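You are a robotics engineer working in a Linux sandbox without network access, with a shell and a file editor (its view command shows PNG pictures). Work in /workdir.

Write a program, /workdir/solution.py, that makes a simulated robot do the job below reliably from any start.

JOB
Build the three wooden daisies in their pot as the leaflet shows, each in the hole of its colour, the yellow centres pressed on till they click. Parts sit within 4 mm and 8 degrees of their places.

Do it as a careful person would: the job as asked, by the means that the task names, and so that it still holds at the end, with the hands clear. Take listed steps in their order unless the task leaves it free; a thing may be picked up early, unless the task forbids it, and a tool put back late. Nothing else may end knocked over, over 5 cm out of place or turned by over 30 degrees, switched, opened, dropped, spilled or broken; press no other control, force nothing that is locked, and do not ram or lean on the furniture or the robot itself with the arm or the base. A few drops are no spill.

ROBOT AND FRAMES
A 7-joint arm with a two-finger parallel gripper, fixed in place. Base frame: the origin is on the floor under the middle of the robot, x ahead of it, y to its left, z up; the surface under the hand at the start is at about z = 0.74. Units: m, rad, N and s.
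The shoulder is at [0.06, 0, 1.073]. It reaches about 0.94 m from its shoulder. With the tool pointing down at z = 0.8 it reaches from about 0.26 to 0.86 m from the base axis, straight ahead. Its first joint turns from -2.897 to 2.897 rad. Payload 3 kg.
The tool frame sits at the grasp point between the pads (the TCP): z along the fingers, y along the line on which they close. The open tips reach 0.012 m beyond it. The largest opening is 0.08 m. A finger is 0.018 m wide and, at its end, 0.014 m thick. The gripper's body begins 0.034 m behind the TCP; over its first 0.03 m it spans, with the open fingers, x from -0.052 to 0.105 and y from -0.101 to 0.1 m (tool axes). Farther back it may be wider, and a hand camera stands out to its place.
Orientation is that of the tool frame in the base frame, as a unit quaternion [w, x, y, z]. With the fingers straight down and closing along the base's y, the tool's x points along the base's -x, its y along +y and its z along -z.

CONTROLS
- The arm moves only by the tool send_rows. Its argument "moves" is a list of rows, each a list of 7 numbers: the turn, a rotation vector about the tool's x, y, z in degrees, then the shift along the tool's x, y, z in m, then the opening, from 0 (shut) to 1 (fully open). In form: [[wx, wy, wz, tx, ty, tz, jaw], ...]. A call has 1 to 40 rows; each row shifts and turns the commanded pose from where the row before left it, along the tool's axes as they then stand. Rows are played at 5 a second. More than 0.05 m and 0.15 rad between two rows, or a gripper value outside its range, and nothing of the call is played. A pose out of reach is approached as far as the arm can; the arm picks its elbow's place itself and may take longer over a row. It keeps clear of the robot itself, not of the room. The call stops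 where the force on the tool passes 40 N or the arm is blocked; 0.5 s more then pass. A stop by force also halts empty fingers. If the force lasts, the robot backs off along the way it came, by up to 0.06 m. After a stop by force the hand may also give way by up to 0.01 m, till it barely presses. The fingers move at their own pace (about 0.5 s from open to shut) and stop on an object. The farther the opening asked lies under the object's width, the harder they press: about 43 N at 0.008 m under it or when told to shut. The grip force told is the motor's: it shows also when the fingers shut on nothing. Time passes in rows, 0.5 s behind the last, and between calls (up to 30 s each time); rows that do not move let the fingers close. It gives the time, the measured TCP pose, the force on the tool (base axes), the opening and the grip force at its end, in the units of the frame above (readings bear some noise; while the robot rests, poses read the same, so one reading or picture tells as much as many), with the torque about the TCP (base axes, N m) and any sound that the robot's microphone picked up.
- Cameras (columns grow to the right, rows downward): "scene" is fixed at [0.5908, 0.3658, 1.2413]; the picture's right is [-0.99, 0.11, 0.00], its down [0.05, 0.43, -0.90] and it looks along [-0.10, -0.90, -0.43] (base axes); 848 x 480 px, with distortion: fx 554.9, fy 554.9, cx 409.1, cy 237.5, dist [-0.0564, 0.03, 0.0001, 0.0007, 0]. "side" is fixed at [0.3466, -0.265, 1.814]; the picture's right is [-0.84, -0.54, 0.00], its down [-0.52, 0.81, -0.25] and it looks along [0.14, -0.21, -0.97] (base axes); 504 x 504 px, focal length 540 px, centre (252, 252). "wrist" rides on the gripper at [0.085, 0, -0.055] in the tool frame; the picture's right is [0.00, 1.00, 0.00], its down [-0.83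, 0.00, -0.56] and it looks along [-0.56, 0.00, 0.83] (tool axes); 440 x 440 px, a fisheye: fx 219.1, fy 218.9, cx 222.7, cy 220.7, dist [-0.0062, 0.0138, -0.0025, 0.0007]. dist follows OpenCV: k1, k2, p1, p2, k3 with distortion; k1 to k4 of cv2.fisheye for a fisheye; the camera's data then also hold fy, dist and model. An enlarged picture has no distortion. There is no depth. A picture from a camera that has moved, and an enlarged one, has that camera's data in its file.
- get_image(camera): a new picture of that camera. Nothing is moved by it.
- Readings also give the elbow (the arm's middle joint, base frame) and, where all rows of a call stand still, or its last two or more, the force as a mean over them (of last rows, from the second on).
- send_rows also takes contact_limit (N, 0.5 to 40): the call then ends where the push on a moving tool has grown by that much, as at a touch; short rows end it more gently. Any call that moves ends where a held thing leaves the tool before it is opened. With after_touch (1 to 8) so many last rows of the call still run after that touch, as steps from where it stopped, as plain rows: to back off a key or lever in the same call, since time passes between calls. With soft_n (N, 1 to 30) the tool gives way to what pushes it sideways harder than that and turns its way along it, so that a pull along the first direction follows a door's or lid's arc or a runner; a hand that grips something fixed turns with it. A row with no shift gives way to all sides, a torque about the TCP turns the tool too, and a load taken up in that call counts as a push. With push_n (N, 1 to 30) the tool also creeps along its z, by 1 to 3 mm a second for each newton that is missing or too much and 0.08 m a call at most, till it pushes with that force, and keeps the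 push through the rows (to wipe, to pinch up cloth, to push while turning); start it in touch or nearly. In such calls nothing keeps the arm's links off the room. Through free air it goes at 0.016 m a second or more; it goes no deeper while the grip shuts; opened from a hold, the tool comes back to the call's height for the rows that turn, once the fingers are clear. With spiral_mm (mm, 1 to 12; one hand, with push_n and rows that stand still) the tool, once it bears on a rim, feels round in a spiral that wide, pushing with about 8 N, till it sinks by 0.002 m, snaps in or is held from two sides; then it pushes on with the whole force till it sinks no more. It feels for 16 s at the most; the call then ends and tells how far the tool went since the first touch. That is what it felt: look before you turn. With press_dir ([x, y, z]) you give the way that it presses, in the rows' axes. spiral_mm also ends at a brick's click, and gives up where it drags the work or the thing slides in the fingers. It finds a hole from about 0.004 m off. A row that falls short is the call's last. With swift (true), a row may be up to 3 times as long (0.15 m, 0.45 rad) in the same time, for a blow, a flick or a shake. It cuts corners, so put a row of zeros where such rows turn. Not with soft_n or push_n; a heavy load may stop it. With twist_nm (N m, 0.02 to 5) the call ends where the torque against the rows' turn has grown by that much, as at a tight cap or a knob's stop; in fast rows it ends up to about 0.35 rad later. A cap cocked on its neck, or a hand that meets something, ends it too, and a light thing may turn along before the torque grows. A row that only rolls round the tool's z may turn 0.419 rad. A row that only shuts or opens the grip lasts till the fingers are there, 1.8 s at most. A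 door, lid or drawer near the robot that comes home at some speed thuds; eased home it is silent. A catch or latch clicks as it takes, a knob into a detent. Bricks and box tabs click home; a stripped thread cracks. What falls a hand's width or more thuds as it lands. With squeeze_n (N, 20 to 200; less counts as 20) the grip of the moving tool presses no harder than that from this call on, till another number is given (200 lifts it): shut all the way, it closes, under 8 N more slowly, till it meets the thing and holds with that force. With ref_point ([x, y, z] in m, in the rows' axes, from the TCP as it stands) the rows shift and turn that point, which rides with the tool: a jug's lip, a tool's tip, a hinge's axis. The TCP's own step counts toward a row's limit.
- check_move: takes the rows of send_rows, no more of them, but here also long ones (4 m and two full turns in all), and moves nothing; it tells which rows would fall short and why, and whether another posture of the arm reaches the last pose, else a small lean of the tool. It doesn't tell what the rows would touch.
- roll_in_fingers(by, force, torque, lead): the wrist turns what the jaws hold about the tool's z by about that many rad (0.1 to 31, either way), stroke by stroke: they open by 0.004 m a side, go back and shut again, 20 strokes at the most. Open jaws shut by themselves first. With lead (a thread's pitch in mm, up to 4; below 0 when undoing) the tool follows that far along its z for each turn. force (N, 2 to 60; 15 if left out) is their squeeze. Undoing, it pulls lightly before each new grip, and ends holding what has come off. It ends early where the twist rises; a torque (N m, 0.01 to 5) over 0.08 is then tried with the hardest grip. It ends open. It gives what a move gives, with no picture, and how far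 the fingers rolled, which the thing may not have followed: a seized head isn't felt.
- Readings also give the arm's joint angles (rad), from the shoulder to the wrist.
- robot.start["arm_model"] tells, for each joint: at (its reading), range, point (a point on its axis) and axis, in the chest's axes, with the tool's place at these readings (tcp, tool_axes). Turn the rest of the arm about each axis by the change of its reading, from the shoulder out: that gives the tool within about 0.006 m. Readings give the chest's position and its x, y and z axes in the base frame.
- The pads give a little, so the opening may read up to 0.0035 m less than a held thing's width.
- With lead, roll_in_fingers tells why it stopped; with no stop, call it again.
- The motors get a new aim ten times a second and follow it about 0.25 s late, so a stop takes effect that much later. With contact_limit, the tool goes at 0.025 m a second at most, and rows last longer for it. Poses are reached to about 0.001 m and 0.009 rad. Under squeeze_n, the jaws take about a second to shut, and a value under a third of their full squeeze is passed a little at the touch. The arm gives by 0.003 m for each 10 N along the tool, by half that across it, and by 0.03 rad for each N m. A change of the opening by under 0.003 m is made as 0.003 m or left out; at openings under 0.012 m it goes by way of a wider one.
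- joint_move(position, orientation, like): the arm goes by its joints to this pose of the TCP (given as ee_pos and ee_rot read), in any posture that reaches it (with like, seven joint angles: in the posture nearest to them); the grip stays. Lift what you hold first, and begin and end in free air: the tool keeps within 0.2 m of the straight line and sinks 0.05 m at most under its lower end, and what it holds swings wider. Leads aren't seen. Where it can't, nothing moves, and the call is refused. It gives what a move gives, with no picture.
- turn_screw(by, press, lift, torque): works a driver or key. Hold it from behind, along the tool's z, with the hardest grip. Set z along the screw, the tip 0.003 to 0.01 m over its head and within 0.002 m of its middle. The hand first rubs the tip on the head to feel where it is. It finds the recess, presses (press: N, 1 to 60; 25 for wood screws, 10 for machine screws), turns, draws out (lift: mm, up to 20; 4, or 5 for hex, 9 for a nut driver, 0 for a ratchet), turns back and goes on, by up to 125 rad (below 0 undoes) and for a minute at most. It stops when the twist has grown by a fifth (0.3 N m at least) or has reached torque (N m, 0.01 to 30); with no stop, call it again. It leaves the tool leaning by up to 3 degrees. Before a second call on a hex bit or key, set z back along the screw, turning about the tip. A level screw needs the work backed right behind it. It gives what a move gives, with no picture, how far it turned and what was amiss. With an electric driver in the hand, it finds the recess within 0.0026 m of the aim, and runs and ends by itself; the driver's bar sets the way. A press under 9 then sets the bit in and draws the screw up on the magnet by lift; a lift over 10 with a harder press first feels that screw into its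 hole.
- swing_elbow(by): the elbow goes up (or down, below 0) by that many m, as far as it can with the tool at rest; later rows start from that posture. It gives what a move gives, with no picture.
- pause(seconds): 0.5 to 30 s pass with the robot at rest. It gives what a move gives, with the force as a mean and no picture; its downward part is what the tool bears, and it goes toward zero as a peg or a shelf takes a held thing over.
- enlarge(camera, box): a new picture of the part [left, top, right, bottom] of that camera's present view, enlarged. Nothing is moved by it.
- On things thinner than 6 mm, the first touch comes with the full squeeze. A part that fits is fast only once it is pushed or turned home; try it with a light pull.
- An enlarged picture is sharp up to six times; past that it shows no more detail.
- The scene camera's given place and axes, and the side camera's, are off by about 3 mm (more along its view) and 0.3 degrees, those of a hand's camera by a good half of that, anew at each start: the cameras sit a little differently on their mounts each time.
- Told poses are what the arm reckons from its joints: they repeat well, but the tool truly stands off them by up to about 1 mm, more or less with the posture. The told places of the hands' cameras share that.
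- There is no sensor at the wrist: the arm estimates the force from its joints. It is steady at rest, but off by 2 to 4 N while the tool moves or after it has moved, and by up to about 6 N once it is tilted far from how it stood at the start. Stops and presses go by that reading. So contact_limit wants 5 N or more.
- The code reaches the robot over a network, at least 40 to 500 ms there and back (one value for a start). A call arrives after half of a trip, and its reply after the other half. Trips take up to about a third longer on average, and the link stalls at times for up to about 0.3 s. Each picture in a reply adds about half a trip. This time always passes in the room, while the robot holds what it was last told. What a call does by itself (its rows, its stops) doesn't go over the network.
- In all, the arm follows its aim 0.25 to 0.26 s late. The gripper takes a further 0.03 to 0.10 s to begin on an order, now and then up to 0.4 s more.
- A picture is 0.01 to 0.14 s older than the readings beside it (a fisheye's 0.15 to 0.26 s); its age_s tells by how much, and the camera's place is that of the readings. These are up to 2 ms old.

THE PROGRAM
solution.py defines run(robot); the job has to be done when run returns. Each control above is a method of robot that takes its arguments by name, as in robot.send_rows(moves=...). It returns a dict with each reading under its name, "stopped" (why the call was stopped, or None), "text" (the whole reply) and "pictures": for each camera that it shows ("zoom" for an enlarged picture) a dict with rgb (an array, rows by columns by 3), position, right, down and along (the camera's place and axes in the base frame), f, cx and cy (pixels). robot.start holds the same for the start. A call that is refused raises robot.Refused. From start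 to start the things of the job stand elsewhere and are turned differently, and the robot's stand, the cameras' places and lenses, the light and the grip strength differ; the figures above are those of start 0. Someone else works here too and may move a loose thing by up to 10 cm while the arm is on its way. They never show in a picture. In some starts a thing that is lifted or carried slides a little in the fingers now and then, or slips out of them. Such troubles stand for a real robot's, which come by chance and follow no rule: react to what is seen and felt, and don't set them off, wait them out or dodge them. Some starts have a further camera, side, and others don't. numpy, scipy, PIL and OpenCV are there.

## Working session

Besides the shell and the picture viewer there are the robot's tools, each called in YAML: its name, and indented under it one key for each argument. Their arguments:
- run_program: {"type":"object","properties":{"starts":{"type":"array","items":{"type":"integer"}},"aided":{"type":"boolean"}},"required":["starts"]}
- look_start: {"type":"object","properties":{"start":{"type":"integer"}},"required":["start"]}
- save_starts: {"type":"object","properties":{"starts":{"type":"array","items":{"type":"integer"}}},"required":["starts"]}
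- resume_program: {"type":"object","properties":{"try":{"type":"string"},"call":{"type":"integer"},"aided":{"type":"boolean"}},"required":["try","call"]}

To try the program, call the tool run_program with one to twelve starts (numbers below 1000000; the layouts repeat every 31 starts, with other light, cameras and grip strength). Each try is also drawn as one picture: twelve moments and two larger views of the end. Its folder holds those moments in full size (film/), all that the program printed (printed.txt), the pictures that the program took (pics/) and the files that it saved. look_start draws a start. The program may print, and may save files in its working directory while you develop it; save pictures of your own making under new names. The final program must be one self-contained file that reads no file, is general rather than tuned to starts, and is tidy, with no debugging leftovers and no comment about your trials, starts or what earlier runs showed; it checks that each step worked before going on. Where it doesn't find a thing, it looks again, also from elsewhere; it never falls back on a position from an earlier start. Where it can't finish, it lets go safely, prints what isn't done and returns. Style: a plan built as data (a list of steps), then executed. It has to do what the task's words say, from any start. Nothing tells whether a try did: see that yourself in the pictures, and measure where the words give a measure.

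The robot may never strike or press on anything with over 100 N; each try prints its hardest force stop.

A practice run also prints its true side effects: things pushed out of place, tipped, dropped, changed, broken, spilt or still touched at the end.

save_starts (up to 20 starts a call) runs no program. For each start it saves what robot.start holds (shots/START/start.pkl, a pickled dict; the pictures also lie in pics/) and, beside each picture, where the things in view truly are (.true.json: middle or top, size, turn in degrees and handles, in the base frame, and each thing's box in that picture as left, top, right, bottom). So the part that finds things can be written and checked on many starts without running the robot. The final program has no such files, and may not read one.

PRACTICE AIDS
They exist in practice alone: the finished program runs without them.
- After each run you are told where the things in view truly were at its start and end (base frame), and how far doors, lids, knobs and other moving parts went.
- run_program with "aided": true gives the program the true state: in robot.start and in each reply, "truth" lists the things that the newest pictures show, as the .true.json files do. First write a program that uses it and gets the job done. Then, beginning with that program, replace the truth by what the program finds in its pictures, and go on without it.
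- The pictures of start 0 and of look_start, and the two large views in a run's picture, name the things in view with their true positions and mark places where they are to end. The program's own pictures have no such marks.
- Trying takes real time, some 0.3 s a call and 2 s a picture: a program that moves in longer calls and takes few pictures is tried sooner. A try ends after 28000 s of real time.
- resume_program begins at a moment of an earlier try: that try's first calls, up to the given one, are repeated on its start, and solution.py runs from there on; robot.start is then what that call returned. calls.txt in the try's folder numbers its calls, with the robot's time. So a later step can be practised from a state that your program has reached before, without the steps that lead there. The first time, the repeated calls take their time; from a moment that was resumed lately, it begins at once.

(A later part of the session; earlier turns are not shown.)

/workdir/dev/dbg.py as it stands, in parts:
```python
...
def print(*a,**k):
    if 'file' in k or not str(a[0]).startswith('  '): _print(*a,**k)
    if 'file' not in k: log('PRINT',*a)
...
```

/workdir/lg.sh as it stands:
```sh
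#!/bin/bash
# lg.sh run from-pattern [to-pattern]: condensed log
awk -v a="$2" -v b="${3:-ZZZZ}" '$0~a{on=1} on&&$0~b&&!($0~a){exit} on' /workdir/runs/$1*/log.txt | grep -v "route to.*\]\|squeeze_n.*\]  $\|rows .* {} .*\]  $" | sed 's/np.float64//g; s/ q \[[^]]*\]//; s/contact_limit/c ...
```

```bash
cd /workdir && python3 tab.py | head -60; cat tab.py
```

```text
- 0 board [ 0.474 -0.516] -135.0: dace(-150,-110,9 y0 r55) dace(-220,-109,9 y0 r57) dace(-249,-264,0 y18 r43) lablbl(-58,123,9 y-17 r78) lapibl(332,-22,9 y52 r75) lawhbl(326,116,9 y-41 r87) lesl(-151,60,9 y-155 r72) lesl(-115,7,9 y-144 r67) lesl(-355,116,9 y-13 r82)
- 1 board [0.7  0.07] -90.0: dace(-150,-110,9 y0 r57) dace(-239,-101,9 y-63 r62) dace(-281,-212,0 y-2 TILT90 r55) lablbl(206,120,9 y58 r77) lapibl(367,-0,9 y-97 r71) lawhbl(362,118,9 y175 r81) lesl(6,99,9 y22 r74) lesl(-217,59,9 y-10 r76) lesl(-255,-9,9 y-15 r71)
- 2 board [ 0.65 -0.08] -90.0: dace(144,-112,9 y43 r53) dace(-286,-209,-6 y163 TILT112 r43) dace(-185,-312,0 y73 r30) lablbl(126,112,9 y-112 r73) lapibl(314,-34,9 y-3 r68) lawhbl(322,49,9 y117 r75) lesl(-37,95,9 y151 r69) lesl(-220,-10,9 y90 r60) lesl(-261,158,9 y-161 r77)
- 3 board [0.65 0.12] -90.0: dace(37,-141,9 y-38 r46) dace(-235,-120,9 y121 r59) dace(-183,-278,0 y-25 r43) lablbl(14,117,9 y-56 r71) lapibl(306,40,9 y7 r66) lawhbl(419,32,-5 y86 TILT27 r69) lesl(-153,55,9 y33 r70) lesl(-204,-25,9 y-11 r65) lesl(-339,-10,9 y106 r74)
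- 4 board [0.65 0.07] -90.0: dace(-150,-110,9 y0 r53) dace(-236,-153,9 y-64 r53) dace(-365,-89,9 y6 r66) lablbl(56,110,9 y53 r70) lapibl(371,6,9 y-29 r67) lawhbl(247,104,9 y-132 r72) lesl(-25,139,9 y102 r74) lesl(-173,44,9 y8 r68) lesl(-283,149,9 y66 r82)
- 5 board [0.7  0.12] -90.0: dace(158,-127,9 y-141 r51) dace(-241,-143,9 y0 r61) dace(-251,-238,0 y-180 r55) lablbl(172,105,9 y-46 r75) lapibl(254,120,9 y107 r77) lawhbl(360,-18,9 y171 r67) lesl(-127,40,9 y85 r72) lesl(-220,-10,9 y90 r72) lesl(-336,31,9 y-57 r81) lost(-290,100,13 y0 r85) mest(-220,100,13 y0 r81) shst(-150,100,13 y0 r79) smpibl(245,-15,15 y0 r64) smwhbl(160,-15,15 y0 r63)
- 6 board [ 0.65 -0.03] -90.0: dace(-150,-110,9 y0 r49) dace(-212,-244,0 y22 r39) dace(-287,-155,9 y-166 r51) lablbl(-34,115,9 y170 r71) lapibl(334,19,9 y107 r71) lawhbl(279,177,-10 y36 TILT28 r83) lesl(-139,137,9 y10 r74) lesl(-220,-10,9 y90 r61) lesl(-291,48,9 y-152 r69)
- 7 board [ 0.7  -0.08] -90.0: dace(-150,-110,9 y0 r53) dace(-277,-190,0 y-42 r49) dace(-290,-110,9 y0 r57) lablbl(-58,123,9 y138 r76) lapibl(406,52,9 y-13 r85) lawhbl(273,161,9 y-9 r88) lesl(-165,51,9 y121 r70) lesl(25,147,9 y14 r79) lesl(-339,157,9 y-44 r84)
- 8 board [ 0.65 -0.08] -90.0: dace(-150,-110,9 y0 r49) dace(-234,-262,0 y-134 r36) dace(-282,-88,9 y2 r54) lablbl(145,80,9 y0 r71) lapibl(356,65,9 y-132 r79) lawhbl(282,176,-10 y-153 TILT29 r85) lesl(-73,116,9 y30 r71) lesl(-119,-1,9 y145 r59) lesl(-300,44,9 y170 r67)
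- 9 board [ 0.65 -0.08] -90.0: dace(-150,-110,9 y0 r49) dace(-238,-179,0 y31 r44) dace(-387,-94,9 y159 r58) lablbl(59,129,9 y-64 r73) lapibl(401,92,9 y113 r83) lawhbl(267,99,9 y116 r77) lesl(-112,134,9 y-1 r72) lesl(121,16,9 y92 r64) lesl(-267,11,9 y-103 r63)
- 10 board [ 0.7  -0.03] -90.0: dace(22,-124,9 y-96 r52) dace(-255,-152,9 y-97 r54) dace(-266,-90,9 y41 r60) lablbl(73,139,9 y179 r79) lapibl(268,132,9 y88 r83) lawhbl(348,51,9 y-33 r79) lesl(-131,59,9 y-28 r71) lesl(-104,117,9 y-47 r76) lesl(-275,56,9 y-27 r74)
- 11 board [ 0.65 -0.03] -90.0: dace(98,-52,9 y52 r55) dace(-296,-116,9 y57 r54) dace(-242,-146,9 y-94 r49) lablbl(93,109,9 y-77 r71) lapibl(396,38,9 y-8 r76) lawhbl(261,137,9 y-75 r78) lesl(-68,73,9 y4 r66) lesl(18,71,9 y10 r66) lesl(-289,56,9 y21 r70)
- 12 board [0.7  0.02] -90.0: dace(-150,-110,9 y0 r56) dace(-275,-272,0 y70 r47) dace(-367,-85,9 y169 r68) lablbl(115,121,9 y171 r77) lapibl(399,94,9 y-114 r83) lawhbl(279,76,9 y63 r76) lesl(-174,26,9 y88 r69) lesl(-97,80,9 y21 r73) lesl(-354,-26,9 y-65 r72)
- 13 board [0.65 0.07] -90.0: dace(-150,-110,9 y0 r53) dace(-235,-147,9 y140 r54) dace(-238,-303,0 y44 r42) lablbl(122,61,9 y119 r65) lapibl(322,-38,9 y-176 r61) lawhbl(382,59,9 y168 r72) lesl(126,136,9 y-179 r73) lesl(-104,111,9 y115 r72) lesl(-234,5,9 y71 r67)
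- 14 board [0.65 0.07] -90.0: dace(110,-150,9 y-112 r44) dace(-239,-152,9 y177 r54) dace(-295,-99,9 y-155 r61) lablbl(124,106,9 y40 r70) lapibl(269,167,9 y78 r78) lawhbl(371,-25,9 y-144 r64) lesl(7,117,9 y56 r71) lesl(-209,5,9 y-92 r66) lesl(-338,162,9 y-57 r86)
- 15 board [ 0.7  -0.08] -90.0: dace(-150,-110,9 y0 r53) dace(-274,-152,9 y-55 r53) dace(-282,-96,9 y104 r58) lablbl(-32,121,9 y97 r76) lapibl(317,-7,9 y-166 r75) lawhbl(334,142,9 y70 r88) lesl(-185,-22,9 y-168 r63) lesl(-108,54,9 y-162 r69) lesl(-334,34,9 y-88 r72)
- 16 board [0.7  0.02] -90.0: dace(-150,-110,9 y0 r56) dace(-244,-90,9 y165 r61) dace(-274,-144,9 y65 r58) lablbl(113,100,9 y135 r75) lapibl(272,169,9 y-155 r85) lawhbl(332,-37,9 y137 r68) lesl(-135,46,9 y-130 r70) lesl(-220,-10,9 y90 r67) lesl(-335,157,9 y-127 r87)
- 17 board [0.65 0.07] -90.0: dace(-150,-110,9 y0 r53) dace(-251,-91,9 y-102 r59) dace(-211,-227,0 y-2 r46) lablbl(-21,106,9 y-112 r70) lapibl(378,-14,9 y-49 r65) lawhbl(340,113,9 y-129 r75) lesl(-107,97,9 y-103 r71) lesl(-220,-10,9 y90 r65) lesl(-256,24,9 y-75 r70)
- 18 board [ 0.403 -0.516] -135.0: dace(-150,-110,9 y0 r50) dace(-244,-213,-4 y6 TILT90 r41) dace(-301,-92,9 y68 r55) lablbl(-113,50,9 y-104 r66) lapibl(336,-13,9 y-63 r75) lawhbl(271,181,-5 y-17 TILT11 r88) lesl(18,98,9 y129 r72) lesl(-188,152,9 y165 r76) lesl(-384,-2,9 y53 r66) lost(-290,101,13 y0 r73) mest(-220,100,13 y0 r71) shst(-150,101,13 y0 r71) smpibl(245,-15,15 y0 r70) smwhbl(160,-15,15 y0 r66)
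- 19 board [0.7  0.07] -90.0: dace(102,-106,9 y-89 r53) dace(-268,-216,0 y167 r54) dace(-270,-145,9 y7 r60) lablbl(214,116,9 y-108 r77) lapibl(295,154,9 y-102 r83) lawhbl(385,92,9 y-37 r80) lesl(-121,-11,9 y1 r66) lesl(-184,34,9 y17 r72) lesl(-355,139,9 y122 r89)
- 31 board [ 0.474 -0.516] -135.0: dace(-150,-110,9 y0 r55) dace(-219,-110,9 y0 r57) dace(-249,-264,0 y18 r43) lablbl(-58,123,9 y-18 r78) lapibl(332,-22,9 y52 r75) lawhbl(327,115,9 y-42 r87) lesl(-151,60,9 y-155 r72) lesl(-115,7,9 y-144 r67) lesl(-355,116,9 y-13 r82)
- 32 board [0.7  0.07] -90.0: dace(-150,-110,9 y0 r57) dace(-239,-101,9 y-63 r62) dace(-281,-212,0 y-2 TILT90 r55) lablbl(206,120,9 y58 r77) lapibl(367,-0,9 y-97 r71) lawhbl(362,118,9 y175 r81) lesl(6,99,9 y22 r74) lesl(-217,59,9 y-10 r76) lesl(-255,-9,9 y-15 r71)
- 33 board [ 0.65 -0.08] -90.0: dace(144,-112,9 y43 r53) dace(-286,-209,-6 y163 TILT112 r43) dace(-185,-312,0 y73 r30) lablbl(126,112,9 y-112 r73) lapibl(314,-34,9 y-3 r68) lawhbl(322,49,9 y117 r75) lesl(-37,95,9 y151 r69) lesl(-220,-10,9 y90 r60) lesl(-261,158,9 y-161 r77)
import pickle, numpy as np, json, glob, sys
def truth(s):
    T=[]
    for f in sorted(glob.glob(f'shots/{s}/pics/*.true.json')):
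        for t in json.load(open(f))['things']:
            if not any(u['name']==t['name'] and u['centre']==t['centre'] for u in T): T.append(t)
    return T
if __name__=='__main__':
  for s in list(range(20))+[31,32,33]:
    T=truth(s)
    b=[t for t in T if t['name']=='medium stem'][0]
    a=np.radians(b['yaw']); R=np.array([[np.cos(a),np.sin(a)],[-np.sin(a),np.cos(a)]])
    o=np.array(b['centre'][:2])-R.T@np.array([-.22,.1])
    print('-',s,'board',o.round(3),b['yaw'],end=': ')
    out=[]
    for t in sorted(T,key=lambda t:t['name']):
        if 'board' in t['name']: continue
        p=R@(np.array(t['centre'][:2])-o)
        n=''.join(w[:2] for w in t['name'].split())
        if ('stem' in t['name'] or 'small' in t['name'] or 'pot' in t['name']) and t['tilt']==0 and t['yaw']==b['yaw'] and s not in (5,18): continue
        out.append(f"{n}({p[0]*1000:.0f},{p[1]*1000:.0f},{(t['foot_top_z'][0]-.74)*1000:.0f} y{(t['yaw']-b['yaw']+180)%360-180:.0f}"+(f" TILT{t['tilt']}" if t['tilt'] else '')+f" r{np.hypot(t['centre'][0]-.06,t['centre'][1])*100:.0f})")
    print(' '.join(out))
```

```bash
cd /workdir && cat runs/014_start2/printed.txt; ./lg.sh 014_start2 "STEP mount the leaf sleeve of the blue" | head -90; grep -n "thud\|left the tool" runs/*/log.txt | cut -c1-330
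```

```text
mount the leaf sleeve of the blue daisy: the arm stopped on its way: stopped in row 14: the held thing left the tool; the commanded pose is now the measured one
mount the leaf sleeve of the white daisy: no grasp can be reached
mount the leaf sleeve of the white daisy: no grasp can be reached
mount the leaf sleeve of the white daisy: no grasp can be reached
mount the leaf sleeve of the white daisy: no grasp can be reached
mount the leaf sleeve of the white daisy: no grasp can be reached
mount the leaf sleeve of the white daisy: no grasp can be reached
Not done: mount the leaf sleeve of the white daisy; mount the large blue bloom of the blue daisy; mount the large pink bloom of the pink daisy; mount the large white bloom of the white daisy; mount the small white bloom of the pink daisy; mount the small pink bloom of the white daisy; mount the yellow centre of the blue daisy; press the yellow centre of the blue daisy; mount the yellow centre of the pink daisy; press the yellow centre of the pink daisy; mount the yellow centre of the white daisy; press the yellow centre of the white daisy; withdraw
[ 174 c120] === STEP mount the leaf sleeve of the blue daisy
[ 177 c120] choices leaf sleeve [-37.19 96.16 13.19] 8 [((0.9), -22, False), ((1.0), -22, False), ((1.3), -22, False), ((1.3), -15, False)] 3.2s
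[ 182 c120] choices leaf sleeve [-220.53 -8.71 12.83] 11 [((0.5), 0, False), ((0.6), 0, False), ((0.6), 0, False), ((0.6), 0, False)] 4.3s
[ 185 c120] choices leaf sleeve [-261.45 158.13 13.02] 5 [((0.4), 0, False), ((0.6), 0, False), ((0.6), 7, False), ((0.6), 7, False)] 3.2s
[ 192 c123] fit#50 refit leaf sleeve n=1 score 0.61 [808.3 180.7 747.7] lean 0.3 spin 109.5 moved [ 0.64 -0.89 -0.26] [-0.17 -0.19 0.12] err [ 0.31 -0.32 -1.28] (yaw 109.0 tilt 0)
[ 192 c123] fit#51 refit leaf sleeve n=1 score 0.61 [808.3 180.5 747.9] lean 0.0 spin 109.5 moved [-0. -0.21 -0.11] [-0. -0. -0.04] err [ 0.33 -0.48 -1.15] (yaw 109.0 tilt 0)
[ 194 c125] rows 6 {'cl': 6} -> [807.8 180.9 773.9] F [-0.8, 0.2, 0.4] open 0.0259 0.0 
[ 196 c130] rows 1 {'cl': 6} -> [808.4 180.3 770.3] F [0.1, -0.2, 1.3] open 0.0259 0.0 
[ 199 c133] fit#52 measure_hold leaf sleeve held n=1 score 0.63 [-0.97 0.06 22.44] moved [-0.9 -0.05 -0.01] [-0.15 -0.36 -0.51] err [ 0.21 0.05 -1.25] (yaw 109.0 tilt 0)
[ 203 c134] rows 27 {} -> [750.9 64. 991.4] F [1.1, 0.8, 0.0] open 0.0 27.6 stopped in row 14: the held thing left the tool; the commanded pose is now the measured one thud
[ 203 c134] PRINT mount the leaf sleeve of the blue daisy: the arm stopped on its way: stopped in row 14: the held thing left the tool; the commanded pose is now the measured one
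[ 208 c136] choices leaf sleeve [-37.19 96.16 13.19] 8 [((0.9), -22, False), ((1.0), -22, False), ((1.3), -22, False), ((1.3), -15, False)] 3.2s
[ 212 c136] choices leaf sleeve [-220.53 -8.71 12.83] 11 [((0.5), 0, False), ((0.6), 0, False), ((0.6), 0, False), ((0.6), 0, False)] 4.2s
[ 217 c139] fit#53 refit leaf sleeve n=1 score 0.63 [640.6 140.1 748.2] lean 0.3 spin -180.0 moved [-0.19 -0.77 0.38] [0.02 0.35 0.28] err [ 0.56 0.08 -0.82] (yaw 0.0 tilt 0)
[ 217 c139] fit#54 refit leaf sleeve n=1 score 0.62 [640.5 140.1 748.2] lean 0.0 spin -180.0 moved [-0.18 0.02 0.24] [-0. 0. 0.] err [ 0.46 0.1 -0.8 ] (yaw 0.0 tilt 0)
[ 218 c141] rows 6 {'cl': 6} -> [640.1 140.8 773.7] F [-0.3, -0.3, 0.5] open 0.0259 0.1 
[ 219 c143] rows 2 {'cl': 6} -> [640.1 140.4 770.6] F [0.3, -0.5, 0.6] open 0.0259 0.1 
[ 223 c146] fit#55 measure_hold leaf sleeve held n=1 score 0.60 [-0.6 0.05 22.59] moved [-0.26 0.2 0.19] [-0.59 0.33 -0.66] err [ 0.6 -0.33 -1.14] (yaw -1.0 tilt 1)
[ 233 c150] fit#56 measure_daisy blue stem n=2 score 0.69 [ 610.1 -115.2 779.7] lean 0.0 spin -90.1 moved [-0.95 -0.71 0. ] [ 0.02 -0.05 -0. ] err [ 1.08 -0.21 -1.3 ] (yaw -105.0 tilt 0)
[ 234 c151] fit#57 measure_hold leaf sleeve held n=1 score 0.60 [-0.77 0.24 22.7 ] moved [-0.17 0.19 0.11] [-0.55 0.09 -0.01] err [ 0.8 -0.09 -0.85] (yaw 91.0 tilt 0)
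[ 235 c152] rows 3 {'cl': 6} -> [ 610.1 -116. 908.5] F [0.0, 0.2, 0.0] open 0.0151 35.8 
[ 237 c154] rows 4 {'cl': 6} -> [ 609.8 -116.1 899. ] F [0.0, -0.1, 0.4] open 0.0151 35.9 
[ 237 c154] PRINT nudge [0. 0.] reached -5.4
[ 238 c155] rows 4 {'cl': 6} -> [ 609.6 -115.6 885.2] F [-0.4, 0.4, 0.3] open 0.0151 35.9 
[ 240 c157] rows 5 {'cl': 6} -> [ 609.6 -115.9 875.4] F [0.1, 0.3, 0.4] open 0.0151 36.2 
[ 240 c157] PRINT nudge [0. 0.] reached -6.0
[ 242 c158] rows 8 {'cl': 6} -> [ 610.8 -115.4 852.3] F [0.2, -0.3, 0.0] open 0.0151 36.0 
[ 242 c158] PRINT reached 25.9 of 27.4
[ 245 c161] fit#58 confirm leaf sleeve n=1 score 0.72 [ 610.9 -115.4 804. ] lean 0.4 spin -89.3 moved [-0.12 -0.85 0.35] [0.06 0.36 0.32] err [ 0.91 -0.47 -0.95] (yaw 90.0 tilt 0)
[ 245 c161] === STEP mount the leaf sleeve of the pink daisy
[ 248 c161] choices leaf sleeve [-37.19 96.16 13.19] 13 [((1.2), -22, False), ((1.2), -22, False), ((1.3), -22, False), ((1.3), -15, False)] 3.3s
[ 253 c164] fit#59 refit leaf sleeve n=1 score 0.66 [744.9 -42.8 748.1] lean 0.1 spin 61.5 moved [-0.65 -0.25 -0.06] [-0.05 -0.05 0.05] err [-0.14 0.16 -0.9 ] (yaw 62.0 tilt 0)
[ 253 c164] fit#60 refit leaf sleeve n=1 score 0.66 [744.9 -42.8 748. ] lean 0.0 spin 61.5 moved [-0. 0. 0.08] [-0. -0. -0.01] err [-0.12 0.17 -0.96] (yaw 62.0 tilt 0)
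[ 255 c166] rows 6 {'cl': 6} -> [746.6 -42.4 776.7] F [0.9, -0.9, -0.7] open 0.0271 0.1 
[ 257 c171] rows 1 {'cl': 6} -> [746.7 -42.3 773. ] F [0.9, -0.2, -0.8] open 0.0271 0.0 
[ 260 c174] fit#61 measure_hold leaf sleeve held n=1 score 0.70 [-8.58 -0.09 23.87] moved [-0.49 -0.06 0.42] [-0.23 -0.18 0.13] err [-0.33 0.23 -1.05] (yaw 62.0 tilt 0)
[ 267 c178] fit#62 measure_daisy pink stem n=2 score 0.63 [611.5 -46.6 780.9] lean 0.3 spin -89.5 moved [ 1.19 -1.43 0. ] [ 0.18 -0.19 -0. ] err [ 1.34 -1.43 -0.14] (yaw -105.0 tilt 0)
[ 269 c179] fit#63 measure_hold leaf sleeve held n=1 score 0.72 [-8.66 0.06 24.01] moved [-0.08 0.16 0.13] [ 0.31 -0.56 3.66] err [ 1.56 -0.61 -0.59] (yaw 154.0 tilt 0)
[ 270 c180] rows 4 {'cl': 6} -> [610.8 -45.4 939.5] F [0.1, 1.5, -0.1] open 0.0146 36.5 
[ 277 c189] rows 5 {'cl': 6} -> [610.8 -45. 930.5] F [-0.1, 0.7, 0.5] open 0.0146 36.3 
[ 277 c189] PRINT nudge [0. 0.] reached -5.8
[ 279 c190] rows 6 {'cl': 6} -> [610. -45.5 908.7] F [-0.1, 0.8, 0.1] open 0.0146 36.0 
[ 285 c196] rows 4 {'cl': 6} -> [609.6 -45.4 899.8] F [0.7, 0.1, 0.6] open 0.0146 36.1 
[ 285 c196] PRINT nudge [0. 0.] reached -5.5
[ 289 c197] rows 7 {'cl': 6} -> [610.5 -42.9 882. ] F [0.3, 0.3, 0.3] open 0.0146 36.1 
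[ 289 c197] PRINT reached 51.7 of 52.7
[ 292 c200] fit#64 confirm leaf sleeve n=1 score 0.64 [610.5 -45.5 804.9] lean 0.1 spin -29.9 moved [ 0.13 -0.25 0.07] [ 0.08 -0.03 -0.22] err [ 1.46 -0.48 -0.07] (yaw 150.0 tilt 0)
[ 292 c200] === STEP mount the leaf sleeve of the white daisy
[ 305 c211] fit#65 refit leaf sleeve n=1 score 0.62 [859.6 189.7 745.4] lean 89.4 spin -10.2 moved [ 0.32 0.28 -0.3 ] [ 0.18 0.04 -0.27] err [ 2.28 1.88 -2.48] (yaw 170.0 tilt 90)
[ 305 c211] identify green 1 at [-248.28 199.92 8. ] area 655 len 30 -> leaf sleeve 1.5s
[ 305 c211] choices leaf sleeve [-256.75 207.72 -2.44] 0 [] 0.1s
[ 305 c211] PRINT mount the leaf sleeve of the white daisy: no grasp can be reached
[ 306 c212] choices leaf sleeve [-256.75 207.72 -2.44] 0 [] 0.1s
[ 306 c212] PRINT mount the leaf sleeve of the white daisy: no grasp can be reached
[ 307 c213] choices leaf sleeve [-256.75 207.72 -2.44] 0 [] 0.1s
[ 307 c213] PRINT mount the leaf sleeve of the white daisy: no grasp can be reached
[ 308 c214] choices leaf sleeve [-256.75 207.72 -2.44] 0 [] 0.1s
[ 308 c214] PRINT mount the leaf sleeve of the white daisy: no grasp can be reached
[ 309 c215] choices leaf sleeve [-256.75 207.72 -2.44] 0 [] 0.1s
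[ 309 c215] PRINT mount the leaf sleeve of the white daisy: no grasp can be reached
[ 309 c216] choices leaf sleeve [-256.75 207.72 -2.44] 0 [] 0.1s
[ 309 c216] PRINT mount the leaf sleeve of the white daisy: no grasp can be reached
[ 310 c217] PRINT Not done: mount the leaf sleeve of the white daisy; mount the large blue bloom of the blue daisy; mount the large pink bloom of the pink daisy; mount the large white bloom of the whi
runs/014_start2/log.txt:151:[  203 c134]     rows 27 {} -> [750.9  64.  991.4] F [1.1, 0.8, 0.0] open 0.0 27.6 q [-0.14  0.54  0.29  1.54 -0.17  1.09 -1.42] stopped in row 14: the held thing left the tool; the commanded pose is now the measured one thud
runs/014_start2/log.txt:152:[  203 c134] PRINT mount the leaf sleeve of the blue daisy: the arm stopped on its way: stopped in row 14: the held thing left the tool; the commanded pose is now the measured one
```

View /workdir/runs/014_start2/film.png

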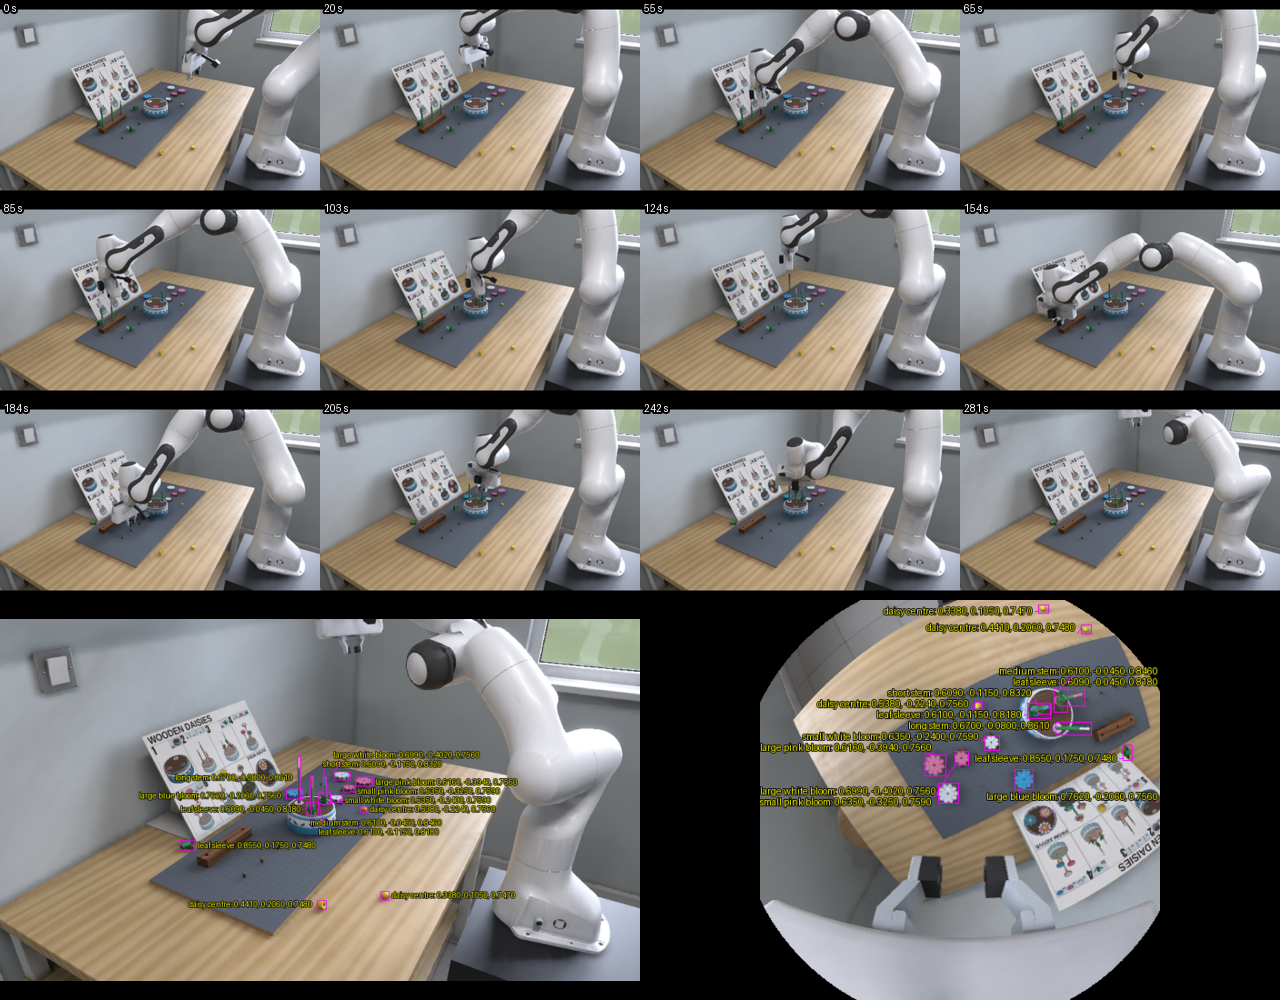

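```bash
cd /workdir && cat runs/014_start7/printed.txt | cut -c1-200; ./lg.sh 014_start7 "STEP press the yellow centre of the blue" | head -70; tail -5 runs/014_start7/calls.txt
```

```text
mount the yellow centre of the pink daisy: the arm stopped on its way: it fell short
press the yellow centre of the pink daisy: the centre did not click
press the yellow centre of the pink daisy: the centre did not click
press the yellow centre of the pink daisy: the centre did not click
press the yellow centre of the pink daisy: the centre did not click
press the yellow centre of the pink daisy: the centre did not click
press the yellow centre of the pink daisy: the centre did not click
Not done: press the yellow centre of the pink daisy; mount the yellow centre of the white daisy; press the yellow centre of the white daisy; withdraw
[ 663 c428] === STEP press the yellow centre of the blue daisy
[ 665 c431] rows 3 {'cl': 6} -> [ 659.1 -114.4 906. ] F [-1.1, 0.5, 0.7] open 0.0 22.8 
[ 666 c432] PRINT press [ 659.4 -114.5 903. ] [-1. 0.2 1. ] 0
[ 669 c433] PRINT press [ 659.6 -114.7 902.5] [-0.9 0. 4.4] 0
[ 676 c434] rows 3 {} -> [ 659.6 -114.7 900.9] F [-1.3, -0.1, 9.3] open 0.0 23.0 snap
[ 676 c434] PRINT press [ 659.6 -114.7 900.9] [-1.3 -0.1 9.3] 1
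[ 681 c435] === STEP mount the yellow centre of the pink daisy
[ 685 c435] choices yellow centre [-150.71 -109.23 7.54] 4 [((1.6), 0, False), ((1.6), 0, False), ((1.6), 0, False), ((1.6), 0, False)] 3.9s
[ 687 c435] choices yellow centre [-276.78 -189.53 -1.68] 4 [((1.8), -7, False), ((1.8), -7, False), ((1.8), -7, False), ((1.9), 7, False)] 1.7s
[ 692 c437] PRINT mount the yellow centre of the pink daisy: the arm stopped on its way: it fell short
[ 696 c438] choices yellow centre [-150.71 -109.23 7.54] 4 [((1.6), 0, False), ((1.6), 0, False), ((1.6), 0, False), ((1.6), 0, False)] 3.9s
[ 698 c438] choices yellow centre [-276.78 -189.53 -1.68] 4 [((1.8), -7, False), ((1.8), -7, False), ((1.8), -7, False), ((1.9), 7, False)] 1.5s
[ 702 c441] fit#118 refit yellow centre n=1 score 0.75 [589.8 70.4 748.8] lean 1.9 spin -1.6 moved [ 0.64 -0.98 -0.19] [-1.7 0.84 -1.61] err [-0.12 0.57 0.32] (yaw -90.0 tilt 0)
[ 702 c441] fit#119 refit yellow centre n=1 score 0.74 [589.8 70.4 748.9] lean 0.0 spin -1.9 moved [ 0.04 0.09 -0.07] [-0. -0. -0.25] err [-0.19 0.44 0.41] (yaw -90.0 tilt 0)
[ 703 c443] rows 6 {'cl': 6} -> [589.9 70.7 766.9] F [-0.3, 0.1, -0.1] open 0.0281 0.0 
[ 704 c444] rows 1 {'cl': 6} -> [589.2 69.7 764.2] F [-0.5, 0.6, 0.2] open 0.0281 0.0 
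[ 710 c447] fit#120 measure_hold yellow centre held n=1 score 0.63 [-1.31 -0.09 16.26] moved [-0.38 -0.06 0.87] [0.14 0.66 0.11] err [ 0.04 0.97 -0.82] (yaw -88.0 tilt 1)
[ 719 c451] fit#121 measure_daisy small white bloom n=2 score 0.67 [659.5 -44.9 893.8] lean 0.5 spin -90.5 moved [ 0.1 -0.34 -0.69] [-0.4 -0.24 0.08] err [-0.51 0.09 -0.2 ] (yaw 180.0 tilt 0)
[ 720 c452] fit#122 measure_hold yellow centre held n=1 score 0.63 [-0.98 -0.07 16. ] moved [ 0.33 0.02 -0.26] [-0.21 -0.1 0.09] err [ 0.56 0.56 -0.12] (yaw -117.0 tilt 1)
[ 722 c453] rows 4 {'cl': 6} -> [658.2 -45.4 930.8] F [-1.4, 0.0, 0.5] open 0.0165 29.5 
[ 726 c455] rows 5 {'cl': 6} -> [659.3 -45.9 921.8] F [-0.6, -0.3, 0.3] open 0.0165 29.6 
[ 726 c455] PRINT nudge [0. 0.] reached -5.7
[ 732 c456] rows 2 {'cl': 6} -> [658.6 -45. 919.3] F [-0.5, 0.4, -0.2] open 0.0165 29.3 
[ 732 c456] PRINT reached 0.8 of 2.0
[ 736 c459] fit#123 confirm yellow centre n=1 score 0.70 [659.1 -44.5 903.6] lean 0.4 spin -91.2 moved [-0.26 0.08 1.11] [-0.4 -0.14 -0.67] err [-0.85 0.52 0.09] (yaw -118.0 tilt 0)
[ 736 c459] === STEP press the yellow centre of the pink daisy
[ 738 c462] rows 4 {'cl': 6} -> [659.7 -45.1 934.7] F [-2.2, -0.1, 0.1] open 0.0 20.1 
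[ 742 c471] PRINT press [658.7 -45.1 931.3] [-1.2 -0.6 0. ] 0
[ 745 c472] PRINT press [659.7 -44.5 930.6] [-1.8 -0.8 4.1] 0
[ 753 c473] PRINT press [660.2 -44.3 930.2] [-1.6 -0.7 10.6] 0
[ 758 c474] PRINT press [660.3 -44.4 929.9] [-1.5 -0.5 14.1] 0
[ 766 c475] PRINT press [659.8 -44.8 927.9] [-1.5 0. 16.9] 0
[ 773 c476] PRINT press [659.4 -44.7 925.3] [-1.1 0.5 16.3] 0
[ 780 c477] PRINT press [659.5 -44.7 922.2] [-0.9 0.9 16.7] 0
[ 787 c478] PRINT press [659.1 -43.9 919.5] [-0.7 1.3 16.5] 0
[ 793 c479] PRINT press [659.5 -44.5 916.8] [-1.3 1.3 17.5] 0
[ 800 c480] PRINT press [659.1 -44.6 913.5] [-1. 0.4 17.4] 0
[ 813 c481] PRINT press the yellow centre of the pink daisy: the centre did not click
[ 826 c485] rows 4 {'cl': 6} -> [660.2 -44.6 934.9] F [-0.7, 0.1, 0.8] open 0.0 20.1 
[ 830 c494] PRINT press [658.9 -45.6 931.8] [-0.2 0.1 0.2] 0
[ 834 c495] PRINT press [659.6 -44.2 930.4] [-0.1 -0.4 3.9] 0
[ 840 c496] PRINT press [660.1 -44.5 930. ] [-0.2 -0.1 9.9] 0
[ 847 c497] PRINT press [660.3 -44.6 929.5] [-0.3 -0.2 13.6] 0
[ 854 c498] PRINT press [659.3 -45. 927.7] [-0.4 -0.2 14.8] 0
[ 861 c499] PRINT press [659.7 -44.1 925. ] [-0.2 0. 15.3] 0
[ 868 c500] PRINT press [659.5 -45. 922.3] [-0.6 -0.1 15.7] 0
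[ 875 c501] PRINT press [659.1 -44.8 919.7] [-0.5 0. 15.6] 0
[ 883 c502] PRINT press [659.7 -44.7 917. ] [-0.2 -0.1 17.5] 0
[ 890 c503] PRINT press [659.7 -44.5 913.8] [-0.5 -0.1 16.4] 0
[ 903 c504] PRINT press the yellow centre of the pink daisy: the centre did not click
[ 919 c508] rows 4 {'cl': 6} -> [659.1 -44.9 935. ] F [-0.8, -1.0, 0.7] open 0.0 20.2 
[ 921 c510] PRINT press [659.5 -44.1 931.1] [-0.7 -0.2 0.6] 0
[ 926 c511] PRINT press [659.6 -44.9 930.7] [-0.6 -0.2 4.8] 0
[ 933 c512] PRINT press [660. -44.4 930.5] [-0.4 -0.2 8.4] 0
[ 941 c513] PRINT press [660.1 -44.9 929.5] [ 0. 0. 13.3] 0
[ 948 c514] PRINT press [660.1 -44.8 928. ] [-0.1 -0.2 15.8] 0
[ 956 c515] PRINT press [659.2 -44.2 925.5] [-0.1 0. 16.2] 0
[ 965 c516] PRINT press [660. -44.7 922.8] [ 0. 0. 16.1] 0
[ 974 c517] PRINT press [658.2 -44.8 919.7] [ 0. 0.1 16.5] 0
[ 982 c518] PRINT press [660. -44.7 916.6] [ 0. 0.4 17.3] 0
[ 988 c519] PRINT press [659.5 -44.8 913.8] [-0.2 0.1 17.3] 0
[ 1003 c520] PRINT press the yellow centre of the pink daisy: the centre did not click
[ 1017 c524] rows 4 {'cl': 6} -> [658.6 -44.9 934.4] F [-0.9, 0.1, 0.7] open 0.0 19.9 
[ 1019 c526] PRINT press [660. -44.6 932.3] [-1.1 0.2 0.3] 0
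[ 1023 c527] PRINT press [659.7 -45.1 930.5] [-1.4 0. 4.7] 0
[ 1031 c528] PRINT press [659.7 -45.2 930.2] [-1.5 0.4 9.7] 0
[ 1038 c529] PRINT press [659.9 -44.2 929.4] [-1.3 0.5 13. ] 0
[ 1045 c530] PRINT press [659.2 -44.5 927.9] [-1.5 -0.1 14.8] 0
[ 1052 c531] PRINT press [659.8 -44.8 925.3] [-1.1 0. 16.2] 0
[ 1058 c532] PRINT press [659.6 -45. 922.7] [-0.8 -0.1 16.3] 0
569 781.7 s send_rows
570 783.0 s send_rows
571 784.2 s send_rows
572 786.7 s send_rows
573 788.1 s send_rows
```

```bash
cd /workdir && sed -n 455,475p runs/014_start7/calls.txt; cat > solution.py <<'EOF'
import numpy as np, cv2
def run(robot):
    def show(tag):
        r=robot.enlarge(camera='wrist',box=[160,170,285,295])
        cv2.imwrite(f'z_{tag}.png',r['pictures']['zoom']['rgb'][:,:,::-1])
        print(tag,[(t['name'],t['centre'],t['tilt']) for t in r.get('truth',[]) if abs(t['centre'][0]-.66)<.012 and abs(t['centre'][1]+.045)<.012])
    show('0')
    for k in range(8):
        r=robot.send_rows(moves=[[0,0,0,0,0,.001,0]]*3)
        print(k,r['ee_pos'],r['ft_force'],r['opening'],r['finger_force'],r.get('heard'))
        if k in (3,5,7): show(str(k))
    r=robot.send_rows(moves=[[0,0,0,0,0,-.006,0]]*4)
    r=robot.send_rows(moves=[[0,0,0,0,0.0075,0,0]]*1)
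    show('off')
    for k in range(8):
        r=robot.send_rows(moves=[[0,0,0,0,0,.001,0]]*3)
        print(k,r['ee_pos'],r['ft_force'],r['opening'],r['finger_force'],r.get('heard'))
        if r.get('heard'): break
    show('end')
EOF
```

```text
455 640.7 s send_rows
456 641.8 s send_rows
457 642.6 s send_rows
458 644.1 s send_rows
459 644.2 s enlarge
460 645.7 s send_rows
461 647.0 s send_rows
462 648.4 s send_rows
463 649.3 s send_rows
464 650.1 s send_rows
465 651.0 s send_rows
466 651.8 s send_rows
467 652.7 s send_rows
468 653.5 s send_rows
469 654.4 s send_rows
470 655.2 s send_rows
471 656.5 s send_rows
472 657.7 s send_rows
473 659.0 s send_rows
474 660.2 s send_rows
475 661.5 s send_rows
```

resume_program:
  try: "014_start7"
  call: 470
  aided: true

```text
start 7: the program ran to its end; ended at 679 s after 24 calls; force stops 0; side effects: dai centre0 is still touched; picture: runs/015_start7/film.png
truly, at the start (base frame, m): short stem middle [0.8, 0.07, 0.804], turned -90.0 degrees; leaf sleeve middle [0.751, 0.085, 0.762], turned 31.0 degrees; large blue bloom middle [0.823, -0.022, 0.756], turned 48.0 degrees; medium stem middle [0.8, 0.14, 0.818], turned -90.0 degrees; leaf sleeve middle [0.847, -0.105, 0.762], turned -76.0 degrees; large pink bloom middle [0.752, -0.486, 0.756], turned -103.0 degrees; small white bloom middle [0.685, -0.24, 0.759], turned -90.0 degrees; long stem middle [0.8, 0.21, 0.833], turned -90.0 degrees; leaf sleeve middle [0.857, 0.259, 0.762], turned -134.0 degrees; large white bloom middle [0.861, -0.353, 0.756], turned -99.0 degrees; small pink bloom middle [0.685, -0.325, 0.759], turned -90.0 degrees; daisy centre middle [0.59, 0.07, 0.756], turned -90.0 degrees; daisy centre middle [0.51, 0.197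, 0.747], turned -132.0 degrees; daisy centre middle [0.59, 0.21, 0.756], turned -90.0 degrees; daisy pot middle [0.68, -0.08, 0.777], turned -90.0 degrees; daisy work board middle [0.7, -0.08, 0.756], turned -90.0 degrees
truly, at the end (base frame, m): short stem middle [0.66, -0.114, 0.832], turned -105.0 degrees; leaf sleeve middle [0.66, -0.044, 0.818], turned -31.0 degrees; large blue bloom middle [0.659, -0.114, 0.867], turned -90.0 degrees; medium stem middle [0.66, -0.044, 0.836], turned -105.0 degrees; leaf sleeve middle [0.66, -0.115, 0.818], turned -90.0 degrees; large pink bloom middle [0.661, -0.045, 0.877], turned 53.0 degrees; small white bloom middle [0.66, -0.044, 0.888], turned 180.0 degrees; long stem middle [0.72, -0.08, 0.861], turned -87.0 degrees; leaf sleeve middle [0.72, -0.08, 0.818], turned -151.0 degrees; large white bloom middle [0.72, -0.079, 0.917], turned 18.0 degrees; small pink bloom middle [0.719, -0.079, 0.928], turned -91.0 degrees; daisy centre middle [0.661, -0.044, 0.9], turned -117.0 degrees; daisy centre middle [0.51, 0.197, 0.747], turned -132.0 degrees; daisy centre middle [0.66, -0.114, 0.882], turned 33.0 degrees; daisy pot middle [0.68, -0.08, 0.777], turned -90.0 degrees; daisy work board middle [0.7, -0.08, 0.756], turned -90.0 degrees
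0 [('leaf sleeve', [0.66, -0.044, 0.818], 0), ('medium stem', [0.66, -0.045, 0.846], 0), ('large pink bloom', [0.66, -0.045, 0.887], 0), ('small white bloom', [0.66, -0.045, 0.898], 0), ('daisy centre', [0.66, -0.045, 0.911], 0)]
0 [0.6605, -0.0445, 0.9309] [-1.6, -0.9, -0.1] 0.0 20.7 None
1 [0.6601, -0.0437, 0.9305] [-1.5, -0.8, 4.8] 0.0 20.1 None
2 [0.6604, -0.0447, 0.93] [-1.4, -0.5, 10.1] 0.0 20.0 None
3 [0.6604, -0.0444, 0.9295] [-1.2, -0.1, 12.6] 0.0 20.1 None
3 [('leaf sleeve', [0.66, -0.044, 0.818], 0), ('medium stem', [0.66, -0.045, 0.845], 0), ('large pink bloom', [0.66, -0.045, 0.886], 0), ('small white bloom', [0.66, -0.045, 0.897], 0), ('daisy centre', [0.66, -0.045, 0.91], 0)]
4 [0.6613, -0.0447, 0.9277] [-0.9, 0.0, 15.3] 0.0 20.5 None
5 [0.6621, -0.0444, 0.925] [-0.6, 0.0, 15.9] 0.0 20.4 snap
5 [('leaf sleeve', [0.66, -0.044, 0.818], 0), ('medium stem', [0.661, -0.045, 0.841], 1), ('large pink bloom', [0.661, -0.045, 0.882], 1), ('small white bloom', [0.661, -0.045, 0.893], 1), ('daisy centre', [0.661, -0.045, 0.905], 1)]
6 [0.6623, -0.0439, 0.9221] [-1.1, 0.2, 15.5] 0.0 20.4 None
7 [0.6618, -0.0443, 0.9196] [-1.1, 0.2, 16.3] 0.0 19.9 None
7 [('leaf sleeve', [0.66, -0.044, 0.818], 0), ('medium stem', [0.66, -0.044, 0.836], 1), ('large pink bloom', [0.661, -0.045, 0.877], 0), ('small white bloom', [0.66, -0.044, 0.888], 0), ('daisy centre', [0.661, -0.044, 0.9], 0)]
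off [('leaf sleeve', [0.66, -0.044, 0.818], 0), ('medium stem', [0.659, -0.044, 0.844], 1), ('large pink bloom', [0.659, -0.045, 0.885], 1), ('small white bloom', [0.658, -0.044, 0.896], 1), ('daisy centre', [0.659, -0.044, 0.908], 1)]
0 [0.6564, -0.0381, 0.9315] [-0.8, -0.1, 0.5] 0.0 20.0 None
1 [0.6562, -0.0379, 0.9294] [-1.1, -0.4, 2.4] 0.0 20.4 None
2 [0.6564, -0.0379, 0.9289] [-1.1, 0.0, 9.1] 0.0 19.9 None
3 [0.6572, -0.0375, 0.9287] [-1.3, 0.0, 12.1] 0.0 20.0 None
4 [0.6577, -0.0375, 0.9271] [-1.0, 0.1, 14.4] 0.0 20.4 None
5 [0.6577, -0.0373, 0.9249] [-0.9, 0.2, 15.5] 0.0 20.2 None
6 [0.6577, -0.0375, 0.9222] [-1.1, 0.1, 16.2] 0.0 20.2 None
7 [0.658, -0.0377, 0.9194] [-0.8, 0.0, 15.9] 0.0 19.9 None
end [('leaf sleeve', [0.66, -0.044, 0.818], 0), ('medium stem', [0.661, -0.044, 0.836], 1), ('large pink bloom', [0.661, -0.045, 0.877], 1), ('small white bloom', [0.661, -0.044, 0.888], 1), ('daisy centre', [0.661, -0.044, 0.9], 1)]
```

```bash
cd /workdir && cat > solution.py <<'EOF'
import numpy as np, cv2
def run(robot):
    def show(tag):
        r=robot.enlarge(camera='wrist',box=[160,170,285,295])
        print(tag,[(t['name'],t['centre'],t['tilt']) for t in r.get('truth',[]) if abs(t['centre'][0]-.66)<.012 and abs(t['centre'][1]+.045)<.012 and ('stem' in t['name'] or 'centre' in t['name'])])
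    def rows(tag,m,**k):
        r=robot.send_rows(moves=[[0,0,0,0,0,z,0] for z in m],**k)
        print(tag,r['ee_pos'],r['ft_force'],r['opening'],r.get('heard'),r['stopped']); return r
    rows('near',[.003])
    rows('2x5',[.005]*2); show('')
    rows('back',[-.005]*2); show('')
    for lim in (18,20,23,26):
        r=rows(f'lim {lim}',[.005]*3,contact_limit=lim)
        z=r['ee_pos'][2]
        rows('back',[-(.931-z+(0 if r['stopped'] else .005))/2]*2)
    show('')
    rows('1x14',[.014]); rows('back',[-.007]*2); show('')
    rows('1x14 and back',[.014,-.014]);  show('')
EOF
```

```text
(no output)
```

resume_program:
  try: "014_start7"
  call: 470
  aided: true

```text
start 7: the program ran to its end; ended at 672 s after 19 calls; force stops 0; side effects: dai centre0 is still touched; picture: runs/016_start7/film.png
truly, at the start (base frame, m): short stem middle [0.8, 0.07, 0.804], turned -90.0 degrees; leaf sleeve middle [0.751, 0.085, 0.762], turned 31.0 degrees; large blue bloom middle [0.823, -0.022, 0.756], turned 48.0 degrees; medium stem middle [0.8, 0.14, 0.818], turned -90.0 degrees; leaf sleeve middle [0.847, -0.105, 0.762], turned -76.0 degrees; large pink bloom middle [0.752, -0.486, 0.756], turned -103.0 degrees; small white bloom middle [0.685, -0.24, 0.759], turned -90.0 degrees; long stem middle [0.8, 0.21, 0.833], turned -90.0 degrees; leaf sleeve middle [0.857, 0.259, 0.762], turned -134.0 degrees; large white bloom middle [0.861, -0.353, 0.756], turned -99.0 degrees; small pink bloom middle [0.685, -0.325, 0.759], turned -90.0 degrees; daisy centre middle [0.59, 0.07, 0.756], turned -90.0 degrees; daisy centre middle [0.51, 0.197, 0.747], turned -132.0 degrees; daisy centre middle [0.59, 0.21, 0.756], turned -90.0 degrees; daisy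 pot middle [0.68, -0.08, 0.777], turned -90.0 degrees; daisy work board middle [0.7, -0.08, 0.756], turned -90.0 degrees
truly, at the end (base frame, m): short stem middle [0.66, -0.114, 0.832], turned -105.0 degrees; leaf sleeve middle [0.66, -0.044, 0.818], turned -31.0 degrees; large blue bloom middle [0.659, -0.114, 0.867], turned -90.0 degrees; medium stem middle [0.66, -0.045, 0.843], turned -105.0 degrees; leaf sleeve middle [0.66, -0.115, 0.818], turned -90.0 degrees; large pink bloom middle [0.661, -0.045, 0.885], turned 53.0 degrees; small white bloom middle [0.66, -0.045, 0.896], turned 180.0 degrees; long stem middle [0.72, -0.08, 0.861], turned -87.0 degrees; leaf sleeve middle [0.72, -0.08, 0.818], turned -151.0 degrees; large white bloom middle [0.72, -0.079, 0.917], turned 18.0 degrees; small pink bloom middle [0.72, -0.079, 0.928], turned -91.0 degrees; daisy centre middle [0.661, -0.045, 0.908], turned -117.0 degrees; daisy centre middle [0.51, 0.197, 0.747], turned -132.0 degrees; daisy centre middle [0.66, -0.114, 0.882], turned 33.0 degrees; daisy pot middle [0.68, -0.08, 0.777], turned -90.0 degrees; daisy work board middle [0.7, -0.08, 0.756], turned -90.0 degrees
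near [0.6604, -0.0444, 0.9315] [-1.2, -0.5, 0.7] 0.0 None None
2x5 [0.6615, -0.0446, 0.9295] [-1.1, -1.2, 15.9] 0.0 None None
 [('medium stem', [0.661, -0.045, 0.844], 1), ('daisy centre', [0.661, -0.045, 0.91], 0)]
back [0.6601, -0.0447, 0.9312] [-0.9, -0.9, 0.8] 0.0 None None
 [('medium stem', [0.66, -0.045, 0.846], 0), ('daisy centre', [0.659, -0.045, 0.911], 0)]
lim 18 [0.6607, -0.0441, 0.9293] [-0.7, 0.5, 2.4] 0.0 snap stopped in row 3: the force on the tool changed by as much as was asked; the commanded pose now lies on the row's line, as far along as the tool got
back [0.6601, -0.0446, 0.9304] [-0.9, 0.6, 0.5] 0.0 None None
lim 20 [0.6622, -0.0442, 0.9293] [-0.5, 1.2, 3.8] 0.0 None stopped in row 3: the force on the tool changed by as much as was asked; the commanded pose now lies on the row's line, as far along as the tool got
back [0.6598, -0.044, 0.9296] [-0.5, 1.7, 0.5] 0.0 None None
lim 23 [0.6634, -0.0434, 0.9283] [-0.8, 1.2, 5.0] 0.0 None stopped in row 3: the force on the tool changed by as much as was asked; the commanded pose now lies on the row's line, as far along as the tool got
back [0.6629, -0.0437, 0.9301] [-0.9, 1.5, 0.1] 0.0 None None
lim 26 [0.666, -0.0438, 0.9268] [-0.6, 0.5, 20.4] 0.0 None None
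back [0.6636, -0.0445, 0.9269] [-1.3, 0.7, 4.8] 0.0 None None
 [('medium stem', [0.66, -0.045, 0.843], 0), ('daisy centre', [0.661, -0.045, 0.907], 0)]
1x14 [0.6669, -0.044, 0.9248] [-0.4, -0.1, 26.0] 0.0 None None
back [0.663, -0.0439, 0.9247] [-1.0, -0.3, 2.3] 0.0 None None
 [('medium stem', [0.66, -0.045, 0.841], 0), ('daisy centre', [0.66, -0.045, 0.906], 0)]
1x14 and back [0.6635, -0.0441, 0.9266] [-1.2, 0.3, 5.3] 0.0 None None
 [('medium stem', [0.66, -0.045, 0.843], 0), ('daisy centre', [0.66, -0.045, 0.907], 0)]
```

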